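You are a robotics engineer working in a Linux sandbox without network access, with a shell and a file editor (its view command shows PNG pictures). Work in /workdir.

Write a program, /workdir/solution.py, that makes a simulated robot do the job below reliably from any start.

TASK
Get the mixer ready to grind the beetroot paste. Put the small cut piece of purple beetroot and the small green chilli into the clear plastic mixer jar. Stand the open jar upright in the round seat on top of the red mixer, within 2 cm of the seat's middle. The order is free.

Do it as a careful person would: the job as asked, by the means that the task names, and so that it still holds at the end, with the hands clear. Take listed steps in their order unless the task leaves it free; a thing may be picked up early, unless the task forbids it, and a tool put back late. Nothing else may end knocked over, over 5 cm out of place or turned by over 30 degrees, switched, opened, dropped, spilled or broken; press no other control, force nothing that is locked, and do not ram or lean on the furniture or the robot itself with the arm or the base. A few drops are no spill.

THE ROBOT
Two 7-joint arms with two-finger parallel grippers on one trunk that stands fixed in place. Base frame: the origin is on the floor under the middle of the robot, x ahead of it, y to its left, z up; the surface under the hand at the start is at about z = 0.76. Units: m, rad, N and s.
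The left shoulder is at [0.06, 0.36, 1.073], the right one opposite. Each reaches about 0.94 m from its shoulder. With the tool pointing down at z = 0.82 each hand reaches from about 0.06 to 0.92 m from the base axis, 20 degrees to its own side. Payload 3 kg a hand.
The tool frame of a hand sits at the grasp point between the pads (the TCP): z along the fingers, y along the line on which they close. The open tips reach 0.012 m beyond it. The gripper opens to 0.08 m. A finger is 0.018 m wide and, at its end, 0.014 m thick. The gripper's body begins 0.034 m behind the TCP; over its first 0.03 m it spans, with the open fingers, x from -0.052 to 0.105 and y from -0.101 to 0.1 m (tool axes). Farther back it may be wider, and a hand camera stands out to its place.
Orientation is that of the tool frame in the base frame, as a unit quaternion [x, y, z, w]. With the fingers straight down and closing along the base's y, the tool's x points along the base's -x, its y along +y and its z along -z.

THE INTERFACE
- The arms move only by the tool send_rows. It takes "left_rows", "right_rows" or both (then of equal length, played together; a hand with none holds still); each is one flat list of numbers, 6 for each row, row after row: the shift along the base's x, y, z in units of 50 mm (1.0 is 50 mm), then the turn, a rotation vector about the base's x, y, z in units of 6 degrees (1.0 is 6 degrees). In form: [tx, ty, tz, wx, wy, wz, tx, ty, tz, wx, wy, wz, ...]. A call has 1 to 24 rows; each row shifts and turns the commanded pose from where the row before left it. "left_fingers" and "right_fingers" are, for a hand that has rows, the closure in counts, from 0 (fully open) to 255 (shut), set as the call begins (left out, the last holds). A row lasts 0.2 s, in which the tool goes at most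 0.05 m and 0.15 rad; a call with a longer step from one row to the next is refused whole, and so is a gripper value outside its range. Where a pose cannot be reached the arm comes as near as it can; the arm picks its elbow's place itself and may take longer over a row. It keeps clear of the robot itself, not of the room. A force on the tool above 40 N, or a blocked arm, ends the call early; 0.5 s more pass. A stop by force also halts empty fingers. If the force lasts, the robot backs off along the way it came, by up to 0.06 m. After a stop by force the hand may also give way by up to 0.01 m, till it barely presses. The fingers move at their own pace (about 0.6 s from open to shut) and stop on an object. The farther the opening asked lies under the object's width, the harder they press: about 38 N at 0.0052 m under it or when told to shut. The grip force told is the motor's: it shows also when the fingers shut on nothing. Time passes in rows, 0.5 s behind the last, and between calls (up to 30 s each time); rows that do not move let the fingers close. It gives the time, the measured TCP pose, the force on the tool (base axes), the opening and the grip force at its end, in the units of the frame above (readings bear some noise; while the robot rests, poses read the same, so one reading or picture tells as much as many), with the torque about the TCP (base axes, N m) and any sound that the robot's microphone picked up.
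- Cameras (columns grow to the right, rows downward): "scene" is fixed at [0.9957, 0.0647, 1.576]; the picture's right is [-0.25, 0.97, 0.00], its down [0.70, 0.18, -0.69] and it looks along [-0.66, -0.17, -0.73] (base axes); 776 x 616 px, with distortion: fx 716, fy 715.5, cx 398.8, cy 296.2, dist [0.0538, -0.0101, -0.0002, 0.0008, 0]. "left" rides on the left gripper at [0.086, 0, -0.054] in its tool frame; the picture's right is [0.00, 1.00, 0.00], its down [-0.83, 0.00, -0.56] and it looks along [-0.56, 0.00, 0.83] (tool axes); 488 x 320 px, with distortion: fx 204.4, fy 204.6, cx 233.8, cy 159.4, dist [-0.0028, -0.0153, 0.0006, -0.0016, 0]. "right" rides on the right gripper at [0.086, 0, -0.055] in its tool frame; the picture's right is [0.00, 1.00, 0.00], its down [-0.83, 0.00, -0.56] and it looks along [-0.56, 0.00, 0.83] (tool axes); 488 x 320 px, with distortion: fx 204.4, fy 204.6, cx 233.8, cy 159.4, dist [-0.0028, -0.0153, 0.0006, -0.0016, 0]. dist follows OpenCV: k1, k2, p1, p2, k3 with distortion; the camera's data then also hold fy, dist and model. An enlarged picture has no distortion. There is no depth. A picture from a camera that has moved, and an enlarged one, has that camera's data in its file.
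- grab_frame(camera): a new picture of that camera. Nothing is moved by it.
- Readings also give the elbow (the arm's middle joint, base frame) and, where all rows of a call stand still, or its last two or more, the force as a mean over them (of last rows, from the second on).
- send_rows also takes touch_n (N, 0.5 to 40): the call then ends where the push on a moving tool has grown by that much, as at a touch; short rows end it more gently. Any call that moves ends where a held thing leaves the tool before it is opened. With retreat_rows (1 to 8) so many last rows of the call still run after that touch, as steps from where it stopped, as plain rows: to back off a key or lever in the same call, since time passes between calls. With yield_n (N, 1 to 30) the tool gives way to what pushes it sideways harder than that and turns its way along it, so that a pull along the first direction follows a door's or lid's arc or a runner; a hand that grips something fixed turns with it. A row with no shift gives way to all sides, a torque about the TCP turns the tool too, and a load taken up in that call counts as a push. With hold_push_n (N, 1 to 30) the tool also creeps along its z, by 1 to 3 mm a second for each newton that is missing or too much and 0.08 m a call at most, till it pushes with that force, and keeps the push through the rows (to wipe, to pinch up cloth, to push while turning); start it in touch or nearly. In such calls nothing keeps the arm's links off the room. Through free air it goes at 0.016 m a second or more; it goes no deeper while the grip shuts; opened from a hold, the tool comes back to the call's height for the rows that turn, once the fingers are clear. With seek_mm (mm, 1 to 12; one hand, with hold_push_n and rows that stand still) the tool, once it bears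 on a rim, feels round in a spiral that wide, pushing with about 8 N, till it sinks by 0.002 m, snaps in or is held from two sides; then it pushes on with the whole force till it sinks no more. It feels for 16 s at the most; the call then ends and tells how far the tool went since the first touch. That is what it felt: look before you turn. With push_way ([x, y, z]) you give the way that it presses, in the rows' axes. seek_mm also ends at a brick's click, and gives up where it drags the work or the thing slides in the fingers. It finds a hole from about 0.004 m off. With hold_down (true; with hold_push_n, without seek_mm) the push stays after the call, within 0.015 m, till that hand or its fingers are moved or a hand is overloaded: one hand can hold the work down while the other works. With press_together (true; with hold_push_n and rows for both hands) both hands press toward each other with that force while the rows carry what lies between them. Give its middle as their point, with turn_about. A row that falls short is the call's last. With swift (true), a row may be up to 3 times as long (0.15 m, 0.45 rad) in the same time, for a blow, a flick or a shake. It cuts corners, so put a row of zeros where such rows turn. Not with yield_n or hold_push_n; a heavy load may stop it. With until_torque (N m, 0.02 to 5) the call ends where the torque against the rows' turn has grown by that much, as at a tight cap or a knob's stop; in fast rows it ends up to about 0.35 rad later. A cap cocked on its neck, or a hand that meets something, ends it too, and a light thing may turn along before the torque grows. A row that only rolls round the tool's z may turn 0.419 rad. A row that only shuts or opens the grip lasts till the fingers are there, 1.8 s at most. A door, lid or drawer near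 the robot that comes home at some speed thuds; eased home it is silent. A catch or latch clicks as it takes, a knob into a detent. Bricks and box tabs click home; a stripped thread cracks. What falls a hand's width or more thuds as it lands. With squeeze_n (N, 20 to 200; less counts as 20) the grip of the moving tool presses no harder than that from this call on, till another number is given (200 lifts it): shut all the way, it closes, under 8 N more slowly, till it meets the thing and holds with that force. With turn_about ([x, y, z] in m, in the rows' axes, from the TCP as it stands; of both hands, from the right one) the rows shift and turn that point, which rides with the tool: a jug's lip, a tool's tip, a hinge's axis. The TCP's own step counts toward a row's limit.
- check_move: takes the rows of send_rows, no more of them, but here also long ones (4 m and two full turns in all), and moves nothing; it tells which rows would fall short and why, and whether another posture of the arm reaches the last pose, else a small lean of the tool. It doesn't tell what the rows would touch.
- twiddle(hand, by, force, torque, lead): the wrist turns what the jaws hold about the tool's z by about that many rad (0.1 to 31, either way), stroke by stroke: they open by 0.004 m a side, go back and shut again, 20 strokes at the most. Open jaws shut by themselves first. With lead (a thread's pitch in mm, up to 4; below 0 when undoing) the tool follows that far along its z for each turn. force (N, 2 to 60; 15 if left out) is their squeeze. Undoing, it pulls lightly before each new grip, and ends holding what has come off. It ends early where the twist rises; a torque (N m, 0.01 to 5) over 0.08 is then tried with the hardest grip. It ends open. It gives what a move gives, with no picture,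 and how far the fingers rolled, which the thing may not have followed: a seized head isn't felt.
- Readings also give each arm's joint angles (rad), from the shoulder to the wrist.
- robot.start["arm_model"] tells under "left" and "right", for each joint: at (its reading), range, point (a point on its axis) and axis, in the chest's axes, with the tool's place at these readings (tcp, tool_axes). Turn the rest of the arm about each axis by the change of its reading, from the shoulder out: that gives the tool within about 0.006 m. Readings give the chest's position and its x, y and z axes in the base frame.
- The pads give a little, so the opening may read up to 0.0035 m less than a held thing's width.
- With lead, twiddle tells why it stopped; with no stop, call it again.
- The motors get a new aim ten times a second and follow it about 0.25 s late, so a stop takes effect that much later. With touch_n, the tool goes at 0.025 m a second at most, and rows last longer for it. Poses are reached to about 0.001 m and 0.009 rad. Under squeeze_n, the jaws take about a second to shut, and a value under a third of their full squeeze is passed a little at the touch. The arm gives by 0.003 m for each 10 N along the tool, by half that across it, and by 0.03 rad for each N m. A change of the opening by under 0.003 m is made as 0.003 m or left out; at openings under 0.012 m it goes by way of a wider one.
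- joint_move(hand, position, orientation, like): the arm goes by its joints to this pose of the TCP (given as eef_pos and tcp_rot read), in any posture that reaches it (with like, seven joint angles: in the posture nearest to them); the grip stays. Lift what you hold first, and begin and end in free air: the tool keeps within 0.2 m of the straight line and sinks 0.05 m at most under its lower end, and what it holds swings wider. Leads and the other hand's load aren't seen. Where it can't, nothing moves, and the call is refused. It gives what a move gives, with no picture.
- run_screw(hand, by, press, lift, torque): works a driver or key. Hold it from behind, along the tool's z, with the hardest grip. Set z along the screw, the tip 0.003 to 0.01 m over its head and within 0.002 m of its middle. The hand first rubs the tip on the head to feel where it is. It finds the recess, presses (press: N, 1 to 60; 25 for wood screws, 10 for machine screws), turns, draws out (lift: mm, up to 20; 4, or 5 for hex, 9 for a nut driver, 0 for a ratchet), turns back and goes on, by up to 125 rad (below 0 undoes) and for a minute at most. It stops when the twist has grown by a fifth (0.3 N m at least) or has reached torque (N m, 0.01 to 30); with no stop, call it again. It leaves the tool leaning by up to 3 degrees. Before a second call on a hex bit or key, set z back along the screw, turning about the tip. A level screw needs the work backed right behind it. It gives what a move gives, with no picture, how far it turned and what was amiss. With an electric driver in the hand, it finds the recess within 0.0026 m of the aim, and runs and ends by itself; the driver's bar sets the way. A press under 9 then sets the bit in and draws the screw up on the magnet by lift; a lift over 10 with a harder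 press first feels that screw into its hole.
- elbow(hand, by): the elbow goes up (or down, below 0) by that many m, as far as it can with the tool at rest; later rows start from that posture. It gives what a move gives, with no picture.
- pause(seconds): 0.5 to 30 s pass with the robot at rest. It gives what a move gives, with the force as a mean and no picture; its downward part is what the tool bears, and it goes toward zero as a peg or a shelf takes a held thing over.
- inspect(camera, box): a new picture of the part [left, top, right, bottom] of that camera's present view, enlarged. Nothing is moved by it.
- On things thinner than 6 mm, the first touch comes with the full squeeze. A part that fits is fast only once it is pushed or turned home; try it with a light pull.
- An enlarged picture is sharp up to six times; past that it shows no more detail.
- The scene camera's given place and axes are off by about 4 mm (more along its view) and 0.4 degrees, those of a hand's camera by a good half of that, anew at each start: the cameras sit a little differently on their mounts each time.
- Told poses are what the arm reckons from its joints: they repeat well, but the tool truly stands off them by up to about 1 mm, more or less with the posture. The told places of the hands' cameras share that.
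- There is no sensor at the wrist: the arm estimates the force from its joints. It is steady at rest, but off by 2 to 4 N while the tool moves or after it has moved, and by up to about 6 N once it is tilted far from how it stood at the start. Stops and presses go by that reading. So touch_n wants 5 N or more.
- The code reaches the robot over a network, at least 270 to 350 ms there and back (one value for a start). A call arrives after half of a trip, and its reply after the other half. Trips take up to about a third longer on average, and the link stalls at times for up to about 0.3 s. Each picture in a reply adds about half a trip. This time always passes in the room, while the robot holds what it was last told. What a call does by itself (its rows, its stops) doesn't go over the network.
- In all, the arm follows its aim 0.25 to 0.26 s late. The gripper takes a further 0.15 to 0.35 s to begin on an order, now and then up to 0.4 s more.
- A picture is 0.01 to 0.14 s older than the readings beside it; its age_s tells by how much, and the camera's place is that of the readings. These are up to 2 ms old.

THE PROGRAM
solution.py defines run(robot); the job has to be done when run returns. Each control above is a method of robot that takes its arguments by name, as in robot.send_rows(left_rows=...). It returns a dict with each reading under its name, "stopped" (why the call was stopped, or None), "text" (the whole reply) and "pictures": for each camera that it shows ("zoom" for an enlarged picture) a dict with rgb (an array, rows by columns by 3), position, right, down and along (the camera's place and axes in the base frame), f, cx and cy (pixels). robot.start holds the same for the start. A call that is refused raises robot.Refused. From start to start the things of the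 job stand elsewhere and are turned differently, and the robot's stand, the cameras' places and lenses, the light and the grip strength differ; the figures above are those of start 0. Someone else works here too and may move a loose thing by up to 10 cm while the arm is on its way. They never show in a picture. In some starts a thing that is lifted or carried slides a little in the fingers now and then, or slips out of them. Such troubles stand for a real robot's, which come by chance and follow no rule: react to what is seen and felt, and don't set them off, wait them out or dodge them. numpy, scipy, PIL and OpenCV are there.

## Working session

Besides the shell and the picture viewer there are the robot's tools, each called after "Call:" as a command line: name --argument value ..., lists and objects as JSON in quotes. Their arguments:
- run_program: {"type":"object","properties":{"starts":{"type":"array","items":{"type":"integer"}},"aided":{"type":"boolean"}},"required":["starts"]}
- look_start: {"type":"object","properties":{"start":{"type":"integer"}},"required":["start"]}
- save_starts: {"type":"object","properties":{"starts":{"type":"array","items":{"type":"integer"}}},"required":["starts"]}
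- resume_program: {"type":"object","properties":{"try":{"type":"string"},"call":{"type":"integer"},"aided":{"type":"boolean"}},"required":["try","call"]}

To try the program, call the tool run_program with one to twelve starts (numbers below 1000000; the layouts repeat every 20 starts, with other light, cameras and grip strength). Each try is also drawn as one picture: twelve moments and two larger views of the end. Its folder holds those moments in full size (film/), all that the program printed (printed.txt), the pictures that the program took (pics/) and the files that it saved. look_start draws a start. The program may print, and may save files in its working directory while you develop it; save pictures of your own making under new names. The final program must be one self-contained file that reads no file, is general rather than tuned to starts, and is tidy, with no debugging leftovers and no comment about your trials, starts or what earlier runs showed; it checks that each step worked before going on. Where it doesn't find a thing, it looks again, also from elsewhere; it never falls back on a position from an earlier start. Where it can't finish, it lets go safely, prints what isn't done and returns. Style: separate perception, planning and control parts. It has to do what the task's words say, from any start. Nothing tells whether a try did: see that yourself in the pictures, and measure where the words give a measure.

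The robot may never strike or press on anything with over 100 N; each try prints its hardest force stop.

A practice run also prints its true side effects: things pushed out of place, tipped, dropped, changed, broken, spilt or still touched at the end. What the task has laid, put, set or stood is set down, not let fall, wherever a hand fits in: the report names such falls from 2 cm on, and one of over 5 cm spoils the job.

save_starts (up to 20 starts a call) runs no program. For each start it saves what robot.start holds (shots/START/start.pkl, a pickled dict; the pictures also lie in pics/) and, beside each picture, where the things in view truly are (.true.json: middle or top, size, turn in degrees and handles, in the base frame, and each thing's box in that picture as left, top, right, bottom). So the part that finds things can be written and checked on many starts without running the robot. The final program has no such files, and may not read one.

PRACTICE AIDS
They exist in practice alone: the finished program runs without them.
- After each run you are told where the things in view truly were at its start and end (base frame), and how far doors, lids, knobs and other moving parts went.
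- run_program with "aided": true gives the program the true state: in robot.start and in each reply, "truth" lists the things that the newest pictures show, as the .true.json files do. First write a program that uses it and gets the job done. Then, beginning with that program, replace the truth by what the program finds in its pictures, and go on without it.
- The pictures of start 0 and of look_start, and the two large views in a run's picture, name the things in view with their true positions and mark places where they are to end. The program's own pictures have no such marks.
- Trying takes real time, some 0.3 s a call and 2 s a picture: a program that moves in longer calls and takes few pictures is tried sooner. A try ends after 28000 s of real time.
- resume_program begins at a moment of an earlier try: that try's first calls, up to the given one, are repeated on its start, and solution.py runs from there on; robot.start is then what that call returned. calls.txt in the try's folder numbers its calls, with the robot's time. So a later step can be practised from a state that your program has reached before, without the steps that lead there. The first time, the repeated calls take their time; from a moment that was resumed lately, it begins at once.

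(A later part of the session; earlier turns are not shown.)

View /workdir/out/fp.png

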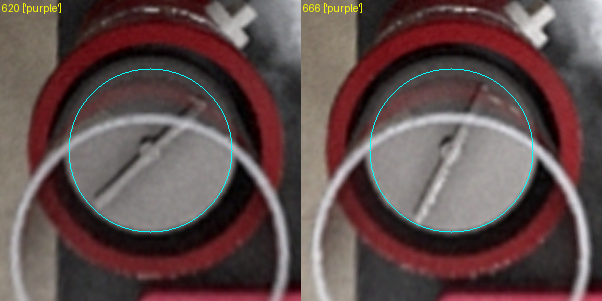

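```bash
cd /workdir && wc -l src/*.py && cat src/a_head.py src/b_perception.py
```

```text
   95 src/a_head.py
  471 src/b_perception.py
  181 src/c_planning.py
  170 src/d_control.py
  533 src/e_job.py
 1450 total
"""Put the beetroot piece and the chilli into the mixer jar and stand the jar in the mixer's seat.

Perception turns pictures into places, planning chooses hands and poses, control moves one
hand, and the job ties them together, checking each step by sight and feel.
"""
from collections import Counter
from contextlib import suppress
from dataclasses import dataclass, replace
from functools import cache, partial

import cv2
import numpy as np
from scipy.optimize import least_squares
from scipy.spatial.transform import Rotation

# ======================================================================================
# Sizes of the things and of the robot (m)
# ======================================================================================

UP = np.array([0.0, 0.0, 1.0])
COUNTER_Z = 0.76
WORK_AREA = ((0.20, 0.95), (-0.55, 0.45))

JAR_RADIUS = 0.0375
RIM_RADIUS = 0.0365        # middle line of the pale bead round the jar's mouth
RIM_HEIGHT = 0.0835        # of that line, over the jar's foot
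JAR_HEIGHT = 0.085
FLOOR_RADIUS = 0.035       # steel floor inside the jar
FLOOR_HEIGHT = 0.013
COUPLING_RADIUS = 0.01     # pale drive coupling in the middle of the jar's dark underside
LYING_TILT = 55.0          # degrees from which the jar lies rather than leans

MIXER_HEIGHT = 0.17
MIXER_RADIUS = 0.066       # with its knob
COLLAR_INNER = 0.043       # flat red collar round the seat
COLLAR_OUTER = 0.0505
SEAT_DEPTH = 0.02

FULL_OPENING = 0.08
TIP_REACH = 0.012          # finger tips beyond the TCP
BODY_BACK = 0.034          # gripper body behind the TCP
BODY_HALF_LENGTH = 0.101
BODY_OUTLINE = (((-0.035, 0.035), BODY_HALF_LENGTH),   # (span along the tool's x, half width): housing,
                ((-0.052, 0.052), 0.05),               # wrist
                ((0.0, 0.105), 0.025))                 # and camera


@dataclass(frozen=True)
class Food:
    name: str
    colour: str
    length: float
    width: float
    height: float
    area: float            # of its outline from above, m^2
    tip_gap: float         # finger tips over the surface while gripping


BEETROOT = Food("beetroot piece", "purple", 0.026, 0.017, 0.016, 3.8e-4, 0.004)
CHILLI = Food("green chilli", "green", 0.034, 0.009, 0.009, 1.9e-4, 0.0005)
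FOODS = (BEETROOT, CHILLI)


def unit(vector):
    return vector / np.linalg.norm(vector, axis=-1, keepdims=True)


def flat_distance(a, b):
    return float(np.hypot(a[0] - b[0], a[1] - b[1]))


def at_height(point, z):
    return np.array([point[0], point[1], z])


def wrapped(angle):
    """The same angle between -180 and 180 degrees."""
    return (angle + 180.0) % 360.0 - 180.0


def heading_of(vector):
    return float(np.degrees(np.arctan2(vector[1], vector[0])))


def direction(heading, tilt=90.0):
    """Unit vector that leans from the vertical by tilt toward a heading, both in degrees."""
    heading, tilt = np.radians(heading), np.radians(tilt)
    return np.array([np.cos(heading) * np.sin(tilt), np.sin(heading) * np.sin(tilt), np.cos(tilt)])


def tilt_of(axis):
    """Angle of a unit vector from the vertical, in degrees."""
    return float(np.degrees(np.arccos(np.clip(axis[2], -1.0, 1.0))))


# ======================================================================================
# Perception
# ======================================================================================

GLARE = 220.0              # sum of two channels above which more light only washes a colour out


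class View:
    """A picture with its camera's geometry and the colour maps that the finders use."""

    def __init__(self, picture, shift=(0.0, 0.0, 0.0)):
        self.eye = np.asarray(picture["position"], float) + shift
        self.axes = np.array([picture["right"], picture["down"], picture["along"]], float)
        self.focal = float(picture["f"])
        self.matrix = np.array([[self.focal, 0.0, picture["cx"]],
                                [0.0, picture.get("fy", self.focal), picture["cy"]],
                                [0.0, 0.0, 1.0]])
        self.distortion = np.asarray(picture.get("dist", np.zeros(5)), float)
        rgb = self._without_cast(np.asarray(picture["rgb"], np.float32))
        self.height, self.width = rgb.shape[:2]
        self.light = np.sqrt(rgb.mean(axis=2) / 255.0)
        red, green, blue = cv2.split(cv2.GaussianBlur(rgb, (0, 0), 0.7))
        red_over_green = (red - green) / (np.minimum(red + green, GLARE) + 16.0)
        green_over_blue = (green - blue) / (np.minimum(green + blue, GLARE) + 16.0)
        self.red = red_over_green - np.maximum(green_over_blue, 0.0)
        self.red_light = (red - green) / 255.0
        self.colours = {"purple": self.red, "green": np.minimum(-2.0 * red_over_green, green_over_blue)}

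    @staticmethod
    def _without_cast(rgb):
        """Scale the channels so that the nearly grey parts of the picture become grey."""
        pixels = rgb[::3, ::3].reshape(-1, 3)
        high, low = pixels.max(axis=1), pixels.min(axis=1)
        greyish = pixels[(high > 30) & (high < 235) & (high - low < 0.25 * high)]
        if len(greyish) < 200:
            return rgb
        cast = np.median(greyish / greyish.mean(axis=1, keepdims=True), axis=0)
        return np.minimum(rgb / cast, 255.0 / cast.max())

    def depth(self, points):
        return (np.asarray(points) - self.eye) @ self.axes[2]

    def project(self, points):
        """Pixels of points in the base frame; far outside the picture for those out of view."""
        local = (np.asarray(points) - self.eye) @ self.axes.T
        depth = np.maximum(local[..., 2], 1e-6)
        x, y = local[..., 0] / depth, local[..., 1] / depth
        k1, k2, p1, p2, k3 = self.distortion
        r2 = x * x + y * y
        gain = 1.0 + r2 * (k1 + r2 * (k2 + r2 * k3))
        bent = np.stack([x * gain + 2 * p1 * x * y + p2 * (r2 + 2 * x * x),
                         y * gain + p1 * (r2 + 2 * y * y) + 2 * p2 * x * y], axis=-1)
        pixels = bent * np.diag(self.matrix)[:2] + self.matrix[:2, 2]
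        return np.where((r2 < 3.0)[..., None], pixels, -1000.0)

    def sees(self, points):
        pixels = self.project(points)
        return np.all((pixels >= 0) & (pixels <= (self.width - 1, self.height - 1)), axis=-1)

    def on_level(self, pixels, z):
        """Where the lines of sight through pixels meet the level plane at height z."""
        pixels = np.asarray(pixels, float).reshape(-1, 1, 2)
        plain = cv2.undistortPoints(pixels, self.matrix, self.distortion)[:, 0]
        rays = np.column_stack([plain, np.ones(len(plain))]) @ self.axes
        return self.eye + rays * (z - self.eye[2]) / np.minimum(rays[:, 2:], -1e-6)

    def sample(self, image, points):
        """Values of a map of this picture at a two-dimensional array of points."""
        pixels = self.project(points).astype(np.float32)
        return cv2.remap(image, pixels[..., 0], pixels[..., 1], cv2.INTER_LINEAR,
                         borderMode=cv2.BORDER_REPLICATE)


class TopView:
    """A map of a picture, redrawn on a level plane as if seen from straight above."""

    STEP = 0.001
    BORDER = 60

    def __init__(self, view, image, z, area):
        pad = self.BORDER * self.STEP
        xs, ys = (np.arange(low - pad, high + pad, self.STEP) for low, high in area)
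        points = np.stack(np.meshgrid(xs, ys, [z], indexing="ij"), axis=-1)[:, :, 0]
        self.image = view.sample(image, points) * view.sees(points)
        self.points = points[self.BORDER:-self.BORDER, self.BORDER:-self.BORDER]

    def shifted(self, x, y):
        """For every point, the value found this far from it."""
        rows, columns = self.points.shape[:2]
        row, column = (self.BORDER + int(round(shift / self.STEP)) for shift in (x, y))
        return self.image[row:row + rows, column:column + columns]

    def at(self, radius, angle):
        return self.shifted(radius * np.cos(angle), radius * np.sin(angle))

    def peaks(self, score, least):
        return [self.points[index].copy() for index in peaks_of(score, least)]


def peaks_of(score, least, count=3):
    """Rows and columns of the highest peaks of a score map, well apart, best first."""
    score = cv2.GaussianBlur(score.astype(np.float32), (0, 0), 0.8)
    found = []
    while len(found) < count and score.max() >= least:
        row, column = np.unravel_index(score.argmax(), score.shape)
        found.append((row, column))
        cv2.circle(score, (int(column), int(row)), 40, 0.0, -1)
    return found


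def area_round(point, reach):
    return tuple((middle - reach, middle + reach) for middle in point[:2])


@dataclass
class Circle:
    centre: np.ndarray
    axis: np.ndarray
    support: float         # share of the probed outline that lies on the fitted circle


def best_of(circles):
    return max(circles, key=lambda circle: circle.support)


def spokes(axis, count):
    """Unit vectors all round an axis."""
    first = unit(np.cross([0.0, 1.0, 0.0] if abs(axis[1]) < 0.7 else [1.0, 0.0, 0.0], axis))
    angles = np.linspace(0.0, 2 * np.pi, count, endpoint=False)[:, None]
    return np.cos(angles) * first + np.sin(angles) * np.cross(axis, first)


def fit_circle(eyes, points, radius, centre, axis, free):
    """Fit a circle of known radius to the lines of sight from eyes through points near it.

    free is 2 for the place at a known height, 3 for the height too, 5 for the tilt too.
    Returns the centre, the axis and by how much each line of sight misses.
    """
    tangents = unit(np.cross(axis, points - centre))
    outward = np.cross(tangents, axis)
    across = unit(np.cross(tangents, points - eyes))
    pivots = spokes(axis, 4)[:2]

    def pose(change):
        change = np.concatenate([change, np.zeros(5 - free)])
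        return centre + change[:3], Rotation.from_rotvec(change[3:] @ pivots / radius)

    def misses(change):
        middle, turn = pose(change)
        return np.sum((middle + radius * turn.apply(outward) - points) * across, axis=1)

    change = least_squares(misses, np.zeros(free), loss="cauchy", f_scale=0.0004, x_scale=0.001).x
    middle, turn = pose(change)
    return middle, turn.apply(axis), np.abs(misses(change))


def trace_circle(views, probe, radius, centre, axis, free, slack=0.0006):
    """Refine a circle: probe its outline in narrowing windows and fit it to what is found."""
    support = 0.0
    for window, freedom in ((0.006, min(free, 3)), (0.004, free), (0.002, free)):
        found, probed = zip(*(probe(view, centre, axis, window) for view in views))
        eyes = np.repeat([view.eye for view in views], [len(points) for points in found], axis=0)
        if len(eyes) < 15:
            return Circle(centre, axis, 0.0)
        centre, axis, misses = fit_circle(eyes, np.vstack(found), radius, centre, axis, freedom)
        tolerance = max(slack, 0.6 * views[0].depth(centre) / views[0].focal)
        support = float(np.sum(misses < tolerance)) / sum(probed)
    return Circle(centre, axis, support)


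def probe_edge(view, image, centre, radius, directions, window, least):
    """Points where a map rises most steeply outward, near a circle."""
    if len(directions) == 0:
        return np.zeros((0, 3))
    step, span = 0.0002, 5
    offsets = np.arange(-window - span * step, window + (span + 0.5) * step, step)
    lines = centre + directions[:, None] * (radius + offsets)[None, :, None]
    profiles = view.sample(image, lines)
    rise = profiles[:, 2 * span:] - profiles[:, :-2 * span]
    rise = cv2.GaussianBlur(rise, (9, 1), 2.0, sigmaY=0.1)
    best = rise.argmax(axis=1)
    points = lines[np.arange(len(lines)), best + span]
    good = (rise.max(axis=1) > least) & (best > 0) & (best < rise.shape[1] - 1) & view.sees(points)
    return points[good]


# ---- the jar -------------------------------------------------------------------------

def spot_rims(view, z, area=WORK_AREA):
    """Places where a thin pale ring of the size of the jar's mouth lies at height z."""
    top = TopView(view, view.light, z, area)
    angles = np.linspace(0.0, 2 * np.pi, 40, endpoint=False)
    score = 0.0
    for angle in angles:
        beside = np.maximum(top.at(RIM_RADIUS - 0.0045, angle), top.at(RIM_RADIUS + 0.0045, angle))
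        score = score + np.clip((top.at(RIM_RADIUS, angle) - beside) / 0.08, 0.0, 1.0)
    return top.peaks(score / len(angles), least=0.42)


def probe_rim(view, centre, axis, window):
    """Points on the middle line of the rim's bead, which is paler than both its sides."""
    step, span = 0.0002, 14
    outward = spokes(axis, 90)
    ring = centre + RIM_RADIUS * outward
    across = unit(np.cross(np.cross(axis, outward), ring - view.eye))
    offsets = np.arange(-window - span * step, window + (span + 0.5) * step, step)
    profiles = view.sample(view.light, ring[:, None] + across[:, None] * offsets[None, :, None]) ** 2
    points = []
    for start, sideways, profile in zip(ring, across, profiles):
        ridge = profile[span:-span] - np.maximum(profile[:-2 * span], profile[2 * span:])
        peak = int(ridge.argmax()) + span
        if ridge.max() < 0.03 or not view.sees(start):
            continue
        flanks = []
        for side in (-1, 1):
            slope = profile[peak + side * np.arange(span + 1)]
            flanks.append(side * np.sum(np.clip((slope - slope[-1]) / (slope[0] - slope[-1]), 0.0, 1.0)))
        points.append(start + sideways * (offsets[peak] + step * sum(flanks) / 2))
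    return np.reshape(points, (-1, 3)), len(ring)


def measure_rim(view, near, reach):
    """The rim of an upright jar within reach of a guess, or None."""
    trace = partial(trace_circle, [view], probe_rim, RIM_RADIUS)
    for guess in spot_rims(view, near[2], area_round(near, reach)):
        rim = trace(guess, UP, free=3)
        if rim.support > 0.5 and abs(rim.centre[2] - near[2]) < 0.012:
            if tilt_of(trace(rim.centre, UP, free=5).axis) < 5.0:
                return rim
    return None


def spot_fallen_rims(views, area, ground):
    """Rims that several views agree on, for a jar that leans or lies on ground at some height."""
    axes = [UP, *(direction(heading, 16.0) for heading in range(0, 360, 30)),
            *(direction(heading) for heading in np.arange(0.0, 180.0, 7.5))]
    heights = [ground + RIM_HEIGHT * axis[2] + JAR_RADIUS * np.hypot(axis[0], axis[1]) for axis in axes]
    scores = 0.0
    for view in views:
        thin = np.minimum(cv2.morphologyEx(view.light, cv2.MORPH_TOPHAT, np.ones((5, 5))) / 0.1, 1.0)
        thin = np.minimum((cv2.GaussianBlur(thin, (0, 0), 0.8) - cv2.GaussianBlur(thin, (0, 0), 5.0)) / 0.3, 1.0)
        top_at = cache(partial(TopView, view, thin, area=area))
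        rings = [np.mean([top_at(0.003 * round((height + z) / 0.003)).shifted(x, y)
                          for x, y, z in RIM_RADIUS * spokes(axis, 32)], axis=0)
                 for axis, height in zip(axes, heights)]
        scores = scores + np.array([cv2.dilate(ring, np.ones((5, 5))) for ring in rings]) / len(views)
    score, best, points = scores.max(axis=0), scores.argmax(axis=0), top_at(ground).points
    return [Circle(at_height(points[index], heights[best[index]]), axes[best[index]], float(score[index]))
            for index in peaks_of(score, least=0.3)]


def coupling_contrast(view, rim):
    """How much paler the middle of the jar's underside shows than the rest, if it lies behind this rim."""
    foot = rim.centre - RIM_HEIGHT * rim.axis
    if (view.eye - foot) @ rim.axis > -0.02:
        return 0.0
    radii = COUPLING_RADIUS * np.array([0.0, 0.5, 2.0, 2.5])
    light = view.sample(view.light, foot + radii[:, None, None] * spokes(rim.axis, 16))
    return float(np.median(light[:2]) - np.percentile(light[2:], 85))


def measure_fallen_rim(views, guess, mixer):
    """The rim of a leaning or lying jar, seen from opposite sides, with its axis toward the mouth; or None.

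    The foot of a lying jar is where its coupling shows, or else where the mixer would hide it.
    """
    shifts = [level + up * UP for up in (0.0, 0.008, 0.016) for level in (np.zeros(3), *0.006 * spokes(UP, 4))]
    rim = best_of(trace_circle(views, probe_rim, RIM_RADIUS, guess.centre + shift, guess.axis, free=5)
                  for shift in shifts)
    if tilt_of(rim.axis) < LYING_TILT:
        return rim if rim.support > 0.6 else None
    both_ways = [rim, replace(rim, axis=-rim.axis)]
    contrasts = [max(coupling_contrast(view, way) for view in views) for way in both_ways]
    if rim.support > 0.35 and max(contrasts) > 0.05:
        return both_ways[np.argmax(contrasts)]
    for way in both_ways if rim.support > 0.6 and mixer is not None else ():
        if flat_distance(way.centre - (RIM_HEIGHT + 0.06) * way.axis, mixer) < MIXER_RADIUS + 0.02:
            return way
    return None


def probe_floor(view, centre, axis, window):
    """Points where the jar's pale floor ends against its dark foot."""
    outward = spokes(axis, 90)
    points = probe_edge(view, -view.light, centre, FLOOR_RADIUS, outward, window, least=0.04)
    return points, len(outward)


def measure_held_floor(view, expected, tool):
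    """The floor of a held jar, which may have slid or swung from where it is expected, or None."""
    def trace(start):
        return trace_circle([view], probe_floor, FLOOR_RADIUS, start, UP, free=3)

    best = trace(expected)
    if best.support < 0.55:
        shifts = [(swing, 0.0, slide) for slide in (0.0, 0.01, 0.02, 0.03)
                  for swing in (0.0, -0.008, 0.008, -0.016, 0.016)]
        best = best_of(trace(expected + tool.apply(shift)) for shift in shifts)
    return best if best.support > 0.4 else None


# ---- the mixer -----------------------------------------------------------------------

def spot_seats(view, area=WORK_AREA):
    """Places where a red collar of the mixer's size surrounds a dark hollow."""
    top = TopView(view, np.clip((view.red - 0.2) / 0.2, 0.0, 1.0), COUNTER_Z + MIXER_HEIGHT, area)
    toward_eye = unit(view.eye[:2] - top.points[..., :2])
    angles = np.linspace(0.0, 2 * np.pi, 32, endpoint=False)
    collar = inner_edge = outer_edge = 0.0
    for angle in angles:
        nearness = (toward_eye @ (np.cos(angle), np.sin(angle))) * np.pi / len(angles)
        red = top.at((COLLAR_INNER + COLLAR_OUTER) / 2, angle)
        collar = collar + red / len(angles)
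        inner_edge = inner_edge + np.maximum(nearness, 0.0) * red * (1.0 - top.at(COLLAR_INNER - 0.004, angle))
        outer_edge = outer_edge - np.minimum(nearness, 0.0) * red * (1.0 - top.at(COLLAR_OUTER + 0.004, angle))
    return top.peaks(collar ** 2 * inner_edge * (1.0 + outer_edge) / 2, least=0.35)


def probe_seat(view, centre, axis, window, far_side=True):
    """Points round the dark seat: the collar's lip on the near side, its wall's foot on the far side."""
    outward = spokes(axis, 120)
    nearness = outward @ (view.eye - centre) - COLLAR_INNER
    near, far = outward[nearness > 0.01], outward[(nearness < -0.01) & far_side]
    drop = SEAT_DEPTH * axis
    lip = probe_edge(view, view.red_light, centre, COLLAR_INNER, near, window, least=0.03)
    foot = probe_edge(view, view.red_light, centre - drop, COLLAR_INNER, far, window, least=0.012)
    return np.vstack([lip, foot + drop]), len(near) + len(far)


def measure_collar(view, near, reach):
    """The top of the mixer's collar within reach of a guess, or None."""
    for guess in spot_seats(view, area_round(near, reach)):
        collar = trace_circle([view], probe_seat, COLLAR_INNER, guess, UP, free=2, slack=0.0012)
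        if collar.support > 0.5:
            return collar
    return None


def track_collar(view, collar):
    """The collar again, from the part that shows beside a jar held over it, or None."""
    again = trace_circle([view], partial(probe_seat, far_side=False), COLLAR_INNER, collar.centre, UP, free=2)
    return again if again.support > 0.6 else None


# ---- the food ------------------------------------------------------------------------

@dataclass
class Patch:
    centre: np.ndarray
    heading: float         # of the long side, in degrees
    length: float
    width: float
    area: float
    contrast: float


def colour_patches(view, food, z):
    """Patches of the food's colour and size, whether that colour is faint or strong."""
    return [patch for least in (0.06, 0.12) for patch in patches_above(view, food, z, least)]


def patches_above(view, food, z, least):
    colour = view.colours[food.colour]
    count, labels, boxes, middles = cv2.connectedComponentsWithStats((colour > least).astype(np.uint8))
    patches = []
    for label in range(1, count):
        left, top, width, height, size = boxes[label]
        if size < 10 or left == 0 or top == 0 or left + width == view.width or top + height == view.height:
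            continue
        middle = view.on_level(middles[label], z)[0]
        pixel = view.depth(middle) / view.focal
        if not 0.28 < size * pixel ** 2 / food.area < 7.0:
            continue
        margin = int(0.008 / pixel) + 3
        corner = np.array([max(left - margin, 0), max(top - margin, 0)])
        part = np.s_[corner[1]:top + height + margin, corner[0]:left + width + margin]
        values, blob = colour[part], labels[part] == label
        strength = np.percentile(values[blob], 75)
        core = blob & (values > 0.5 * strength)
        distance = cv2.distanceTransform((~core).astype(np.uint8), cv2.DIST_L2, 3)
        round_it = values[(distance > margin / 2) & (distance <= margin)]
        area = core.sum() * pixel ** 2
        if not 0.28 < area / food.area < 2.4 or round_it.size == 0:
            continue
        points = view.on_level(np.argwhere(core)[:, ::-1] + corner, z)
        spread, directions = np.linalg.eigh(np.cov(points[:, :2].T))
        across, along = np.sqrt(12.0 * np.maximum(spread, 0.0))
        contrast = strength - max(np.percentile(round_it, 75), 0.0)
        patches.append(Patch(points.mean(axis=0), heading_of(directions[:, 1]), along, across, area, float(contrast)))
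    return patches


def in_area(point, area):
    return all(low <= value <= high for value, (low, high) in zip(point, area))


def likeness(patch, food):
    """How much a patch looks like the food, from 0 to about 1."""
    misfit = np.log(patch.area / food.area)
    too_long = max(patch.length / food.length - 1.5, 0.0)
    return float(np.clip(patch.contrast / 0.2, 0.0, 1.0) * np.exp(-misfit ** 2 - 4.0 * too_long ** 2))


def spot_food(views, food, area=WORK_AREA):
    """Places where the food may lie, best first; what several views agree on ranks highest."""
    z = COUNTER_Z + food.height / 2 + 0.003
    seen = [[(patch.centre, likeness(patch, food)) for patch in colour_patches(view, food, z)
             if in_area(patch.centre, area)] for view in views]

    def agreement(place):
        return sum(max([weight for other, weight in sights if flat_distance(place, other) < 0.025], default=0.0)
                   for sights in seen)

    places = []
    for place in sorted((place for sights in seen for place, weight in sights if weight > 0.2),
                        key=agreement, reverse=True):
        if all(flat_distance(place, other) > 0.02 for other in places):
            places.append(place)
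    return places[:3]


def measure_food(view, food, near, reach):
    """The patch most like the food within reach of a guess, or None."""
    patches = [patch for patch in colour_patches(view, food, near[2])
               if flat_distance(patch.centre, near) < reach and likeness(patch, food) > 0.25]
    return max(patches, key=lambda patch: likeness(patch, food), default=None)


def triangulate(sightings):
    """The point nearest to lines of sight, given as (eye, point), and by how much they miss it."""
    across = [np.eye(3) - np.outer(unit(point - eye), unit(point - eye)) for eye, point in sightings]
    eyes = [eye for eye, _ in sightings]
    point = np.linalg.solve(sum(across), sum(part @ eye for part, eye in zip(across, eyes)))
    return point, max(np.linalg.norm(part @ (point - eye)) for part, eye in zip(across, eyes))


def join_sightings(food, *sightings):
    """One patch at its true height from (view, patch) pairs, or None if they show no food lying there."""
    centre, miss = triangulate([(view.eye, patch.centre) for view, patch in sightings])
    if miss > 0.003 or not COUNTER_Z - 0.01 < centre[2] < COUNTER_Z + 0.06:
        return None
    z = max(centre[2], COUNTER_Z + food.height / 2)
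    centre = np.mean([view.on_level(view.project(centre), z)[0] for view, _ in sightings], axis=0)
    _, from_above = min(sightings, key=lambda sighting: flat_distance(sighting[0].eye, centre))
    return replace(from_above, centre=centre)


def food_is_at(view, food, centre, heading):
    """Whether the food's colour shows all along the line where it is thought to lie."""
    along = direction(heading)
    line = centre + np.linspace(-0.25, 0.25, 9)[:, None] * food.length * along
    band = line[:, None] + np.linspace(-0.002, 0.002, 3)[None, :, None] * np.cross(UP, along)
    return bool(np.mean(view.sample(view.colours[food.colour], band).max(axis=1) > 0.07) > 0.85)


def foods_in_jar(view, rim):
    """The foods whose colour shows on the floor of the jar."""
    step = 0.001
    ticks = np.arange(-FLOOR_RADIUS, FLOOR_RADIUS + step, step)
    offsets = np.stack(np.meshgrid(ticks, ticks, [0.0], indexing="ij"), axis=-1)[:, :, 0]
    inside = np.linalg.norm(offsets, axis=-1) < FLOOR_RADIUS - 0.002
    points = rim.centre - (RIM_HEIGHT - FLOOR_HEIGHT - 0.003) * rim.axis + offsets
    found = set()
    for food in FOODS:
        mask = (view.sample(view.colours[food.colour], points) > 0.09) & inside
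        solid = cv2.morphologyEx(mask.astype(np.uint8), cv2.MORPH_OPEN, np.ones((3, 3), np.uint8))
        if solid.sum() * step ** 2 > 0.1 * food.length * food.width:
            found.add(food)
    return found
```

```bash
cd /workdir && cat src/c_planning.py src/d_control.py
```

```text
# ======================================================================================
# Planning
# ======================================================================================

TRAVEL_Z = 1.04            # clears everything on the counter, also the jar on the mixer
ARM_REACH = 0.775          # level distance from the shoulder, with the tool pointing down
NEAREST_X = 0.26           # leaves room between the hand and the trunk
SHOULDERS = {"left": (0.06, 0.36), "right": (0.06, -0.36)}
SIDES = {"left": 1.0, "right": -1.0}


def leaning(axis):
    """The least rotation that takes the vertical to an axis."""
    pivot = np.cross(UP, axis)
    return Rotation.from_rotvec(pivot / np.sinc(np.radians(tilt_of(axis)) / np.pi))


def tool_rotation(yaw, axis=UP):
    """The tool pointing down along an axis; at yaw 0 it closes along y, its camera toward the robot."""
    return leaning(axis) * Rotation.from_euler("z", yaw, degrees=True) * Rotation.from_quat([0, 1, 0, 0])


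@dataclass
class Pose:
    position: np.ndarray
    yaw: float             # degrees, counted on past a half turn
    axis: np.ndarray       # from the fingers toward the wrist

    @property
    def rotation(self):
        return tool_rotation(self.yaw, self.axis)

    def toward(self, other, share):
        lean = (1.0 - share) * leaning(self.axis).as_rotvec() + share * leaning(other.axis).as_rotvec()
        return Pose(self.position + share * (other.position - self.position),
                    self.yaw + share * (other.yaw - self.yaw), Rotation.from_rotvec(lean).apply(UP))


def parking_place(side):
    return np.array([0.42, 0.42 * SIDES[side], 1.14])


def survey_poses(side):
    """Places and yaws from which a hand's camera covers the counter."""
    sign = SIDES[side]
    return [(np.array([x, sign * y, 1.10]), sign * yaw)
            for x, y, yaw in ((0.36, 0.05, 0), (0.55, 0.05, 0), (0.62, 0.15, -90), (0.40, 0.25, 0), (0.5, 0.0, -120))]


def strain(side, places):
    """Share of an arm's reach that the farthest of some places takes."""
    return max(flat_distance(place, SHOULDERS[side]) for place in places) / ARM_REACH


def within_reach(side, place):
    """The nearest place at the same height that an arm reaches."""
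    shoulder = at_height(SHOULDERS[side], place[2])
    place = np.maximum(place, (NEAREST_X, -np.inf, -np.inf))
    return shoulder + (place - shoulder) / max(strain(side, [place]), 1.0)


def easy_yaw(side, place, heading, limit=180.0):
    """Of the yaws that mean the same heading, the one nearest the middle of the wrist's range."""
    middle = heading_of(place[:2] - SHOULDERS[side]) - 45.0 * SIDES[side]
    return middle + float(np.clip(wrapped(heading - middle), -limit, limit))


def viewpoint(side, place, heading, back, height):
    """Position and yaw at which a hand's camera looks at a place in the direction of a heading."""
    position = within_reach(side, at_height(place - back * direction(heading), height))
    return position, easy_yaw(side, position, heading, limit=140.0)


def side_for(places):
    """The hand that reaches some places most easily."""
    return min(SIDES, key=lambda side: strain(side, places))


@dataclass
class Obstacle:
    centre: np.ndarray
    radius: float
    top: float


def body_clearance(position, yaw, obstacles):
    """Least gap between the gripper's body, with its camera, and upright round obstacles."""
    gap = np.inf
    for obstacle in obstacles:
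        if obstacle.top > position[2] + BODY_BACK - 0.005:
            x, y, _ = tool_rotation(yaw).inv().apply(obstacle.centre - position)
            for (low, high), half_width in BODY_OUTLINE:
                outside = np.hypot(max(low - x, x - high, 0.0), max(abs(y) - half_width, 0.0))
                gap = min(gap, outside - obstacle.radius)
    return gap


def clear_yaws(position, obstacles):
    """Yaws for working at a round thing, those with room that need little turning first."""
    def cost(yaw):
        return abs(yaw) / 90.0 + 50.0 * max(0.04 - body_clearance(position, yaw, obstacles), 0.0)

    return sorted(np.arange(-90.0, 91.0, 15.0), key=cost)


def food_yaws(side, food, position, heading, obstacles, blocked):
    """Yaws for gripping a food across its long side, best first.

    The camera is kept toward the open middle of the counter, and yaws near those at which the
    hand has met something come last.
    """
    skews = (0, -12, 12, -24, 24) if food is CHILLI else (0, -12, 12, -24, 24, 90)
    options = []
    for skew in skews:
        for half_turns in range(-2, 3):
            yaw = heading + skew + 180.0 * half_turns
            gap = body_clearance(position, yaw, obstacles)
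            if abs(yaw) < 170.0 and gap > 0.004:
                cost = min(abs(skew), 48) / 12.0 + abs(yaw - 45.0 * SIDES[side]) / 45.0
                cost += 100.0 * max(0.02 - gap, 0.0) + sum(5.0 for other in blocked if abs(yaw - other) < 18.0)
                options.append((cost, yaw))
    return [yaw for _, yaw in sorted(options)]


def carry_height(start, end, obstacles):
    """Lowest height at which the fingers and a small load pass over what lies near the way."""
    way = np.linspace(start, end, 20)
    tops = [obstacle.top for obstacle in obstacles
            if min(flat_distance(point, obstacle.centre) for point in way) < obstacle.radius + BODY_HALF_LENGTH]
    return max(tops + [COUNTER_Z + JAR_HEIGHT]) + 0.06


def release_depth(opening):
    """How far under the jar's mouth the TCP may go for the flaring fingers to open this wide."""
    spare = 0.004
    return float(np.clip((0.0445 - opening - spare) / 1.2, 0.004, 0.026))


def way_down(pose, height, along):
    """Poses that lead from a height, with the tool upright, to a pose that is neared along a direction."""
    near = pose.position + 0.05 * along
    return [Pose(at_height(near, height), pose.yaw, UP), replace(pose, position=near + 0.04 * UP),
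            replace(pose, position=near), pose]


def righting_grips(side, rim, obstacles):
    """Poses for gripping a leaning or lying jar across its mouth, best first.

    Over a lying jar the tool leans toward the mouth, so that it need not lie flat when the jar is
    stood up; the TCP stays a little over the jar's axis to keep the gripper's body off the rim.
    """
    heading, tilt = heading_of(rim.axis), tilt_of(rim.axis)
    if tilt < LYING_TILT:
        position = rim.centre - 0.021 * rim.axis
        return [Pose(position, yaw, rim.axis) for yaw in clear_yaws(position, obstacles)[:5]]
    position = rim.centre - 0.0085 * rim.axis + 0.0075 * unit(UP - rim.axis[2] * rim.axis)
    return [Pose(position, easy_yaw(side, position, heading + flip), direction(heading, tilt - skew))
            for flip, skew in ((0.0, 55.0), (0.0, 63.0), (180.0, 68.0), (0.0, 45.0))]


def righting_releases(side, place, rim, grip):
    """Poses at which a jar, gripped while it leant or lay, stands on the counter at a place.

    The tool leans over the robot's side of the counter, as far as its body and the wrist allow;
    the jar rights itself by the rest.
    """
    camera_under = abs(wrapped(grip.yaw - heading_of(rim.axis))) < 90.0
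    jar_axis = grip.rotation.inv().apply(rim.axis)
    foot = grip.rotation.inv().apply(rim.centre - RIM_HEIGHT * rim.axis - grip.position)
    outward = heading_of(place[:2] - SHOULDERS[side])
    poses = []
    for most in (45.0, 36.0) if camera_under else (58.0, 48.0):
        for swing in (-30.0, 0.0, -60.0, 30.0, -90.0, 60.0):
            heading = outward - swing * SIDES[side]
            yaw = easy_yaw(side, place, heading + (0.0 if camera_under else 180.0))
            pose = Pose(place, yaw, direction(heading, -min(tilt_of(-jar_axis), most)))
            edge = JAR_RADIUS * np.sin(np.radians(tilt_of(pose.rotation.apply(jar_axis))))
            poses.append(replace(pose, position=at_height(place, COUNTER_Z + edge) - pose.rotation.apply(foot)))
    return poses


# ======================================================================================
# Control
# ======================================================================================

FREE_STEP = 0.045          # longest row in free air, m
CARRY_STEP = 0.03          # with something in the hand
GUARDED_STEP = 0.005       # where something might be in the way
TOUCH_STEP = 0.0015        # where a touch is expected
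TURN_STEP = 7.5            # degrees
MAX_ROWS = 24


class Trouble(Exception):
    """A step did not work out. The job may look again and repeat it."""


class OutOfReach(Trouble):
    pass


class NoRoom(Trouble):
    pass


class NotFound(Trouble):
    def __init__(self, thing, name):
        super().__init__(f"the {name} was not found")
        self.thing = thing


class Slipped(Trouble):
    def __init__(self, position):
        super().__init__("it slipped out of the fingers")
        self.position = position


def rows_along(poses):
    """Rows for send_rows that lead from each pose to the next."""
    return np.array([[*((end.position - start.position) / 0.05),
                      *((end.rotation * start.rotation.inv()).as_rotvec(degrees=True) / 6.0)]
                     for start, end in zip(poses, poses[1:])])


def row_count(start, end, step):
    lean = leaning(end.axis).as_rotvec(degrees=True) - leaning(start.axis).as_rotvec(degrees=True)
    turn = abs(end.yaw - start.yaw) + np.linalg.norm(lean)
    return max(np.linalg.norm(end.position - start.position) / step, turn / TURN_STEP, 0.1)


class Hand:
    """One arm with its gripper and camera."""

    def __init__(self, robot, side):
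        self.robot = robot
        self.side = side
        self.camera_offset = None      # true place of the camera less its told place, in tool axes
        self.held_opening = None       # opening at which the present load was gripped
        self.taken_from = None         # pose at which it was gripped
        self.yaw = 0.0
        self._read(robot.start)

    def _read(self, readings):
        self.position = np.array(readings[f"{self.side}_eef_pos"], float)
        self.rotation = Rotation.from_quat(readings[f"{self.side}_tcp_rot"])
        self.axis = -self.rotation.apply(UP)
        forward = (leaning(self.axis).inv() * self.rotation).apply([-1.0, 0.0, 0.0])
        self.yaw += wrapped(heading_of(forward) - self.yaw)
        self.opening = float(readings[f"{self.side}_opening"])
        self.stopped = readings.get("stopped")

    @property
    def pose(self):
        return Pose(self.position, self.yaw, self.axis)

    def look(self):
        picture = self.robot.grab_frame(camera=self.side)["pictures"][self.side]
        offset = np.zeros(3) if self.camera_offset is None else self.camera_offset
        return View(picture, self.rotation.apply(offset))

    def _send(self, rows, **options):
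        """Play rows; False if they were cut short."""
        for part in np.array_split(rows, -(-len(rows) // MAX_ROWS)):
            self._read(self.robot.send_rows(**{f"{self.side}_rows": part.ravel().tolist()}, **options))
            if self.stopped:
                break
        if self.held_opening is not None:
            if "left the tool" in (self.stopped or "") or self.opening < 0.4 * self.held_opening:
                self.held_opening = None
                raise Slipped(self.position)
        return not self.stopped

    def can_follow(self, poses):
        """Whether the arm can lead the hand through some poses without falling short."""
        legs = list(zip([self.pose, *poses], poses))
        lengths = np.array([row_count(start, end, FREE_STEP) for start, end in legs])
        counts = 1 + (lengths / lengths.sum() * (MAX_ROWS - len(legs))).astype(int)
        way = [start.toward(end, (row + 1) / count) for (start, end), count in zip(legs, counts) for row in range(count)]
        reply = self.robot.check_move(**{f"{self.side}_rows": rows_along([self.pose, *way]).ravel().tolist()})
        return "every row is in reach" in reply["text"]

    def move(self, position, yaw=None, axis=UP, step=None):
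        """Go to a pose through free air, starting and ending softly."""
        goal = Pose(position, self.yaw if yaw is None else yaw, axis)
        step = step or (FREE_STEP if self.held_opening is None else CARRY_STEP)
        times = np.linspace(0.0, 1.0, int(np.ceil(1.5 * row_count(self.pose, goal, step))) + 1)
        if not self._send(rows_along([self.pose.toward(goal, time * time * (3.0 - 2.0 * time)) for time in times])):
            raise Trouble(f"the {self.side} hand was stopped: {self.stopped}")
        if np.linalg.norm(position - self.position) > 0.015:
            raise OutOfReach(f"the {self.side} hand cannot reach {np.round(position, 2)}")

    def rise(self, height=TRAVEL_Z):
        if self.position[2] < height - 0.005:
            self.move(within_reach(self.side, at_height(self.position, height)))

    def travel(self, position, yaw=None, axis=UP, height=TRAVEL_Z):
        """Go up to a safe height, across, and down to a place in free air."""
        if flat_distance(position, self.position) > 0.05:
            self.rise(height)
            if position[2] < height - 0.005:
                self.move(within_reach(self.side, at_height(position, height)), yaw)
        elif self.position[2] < position[2] - 0.02:
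            self.rise(position[2])
        self.move(position, yaw, axis)

    def look_from(self, position, yaw):
        """Take a picture from a pose, or from as near to it as the arm gets."""
        with suppress(OutOfReach):
            self.travel(position, yaw, height=max(position[2], TRAVEL_Z))
        return self.look()

    def park(self):
        if np.linalg.norm(parking_place(self.side) - self.position) > 0.02:
            self.travel(parking_place(self.side), 0.0)

    def lower(self, position, step=GUARDED_STEP, force=6.0):
        """Go slowly to a place, stopping at a touch; True if nothing was touched."""
        goal = replace(self.pose, position=position)
        shares = np.linspace(0.0, 1.0, int(np.ceil(row_count(self.pose, goal, step))) + 1)
        return self._send(rows_along([self.pose.toward(goal, share) for share in shares]), touch_n=force)

    def back_off(self, distance):
        """Draw the fingers slowly back along their own length."""
        self.move(self.position + distance * self.axis, axis=self.axis, step=0.01)

    def set_opening(self, opening):
        """Open or narrow the fingers; False if something is in their way."""
        self.held_opening = None
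        if abs(opening - self.opening) > 0.001:
            counts = int(np.clip(round(255 * (1.0 - opening / FULL_OPENING)), 0, 255))
            self._send(np.zeros((2, 6)), **{f"{self.side}_fingers": counts})
        return abs(opening - self.opening) < 0.002

    def grip(self, force, least, most):
        """Shut the fingers; True if they stop at an opening between least and most."""
        self._send(np.zeros((1, 6)), squeeze_n=force, **{f"{self.side}_fingers": 255})
        self._send(np.zeros((1, 6)))
        if not least < self.opening < most:
            return False
        self.held_opening, self.taken_from = self.opening, self.pose
        return True

    def put_back(self):
        """Set the load down where it was taken from."""
        pose = self.taken_from
        self.travel(pose.position + 0.04 * UP, pose.yaw, pose.axis)
        self.lower(pose.position - 0.003 * UP, step=0.003)
        self.set_opening(min(self.opening + 0.015, FULL_OPENING))
        self.back_off(0.04)
```

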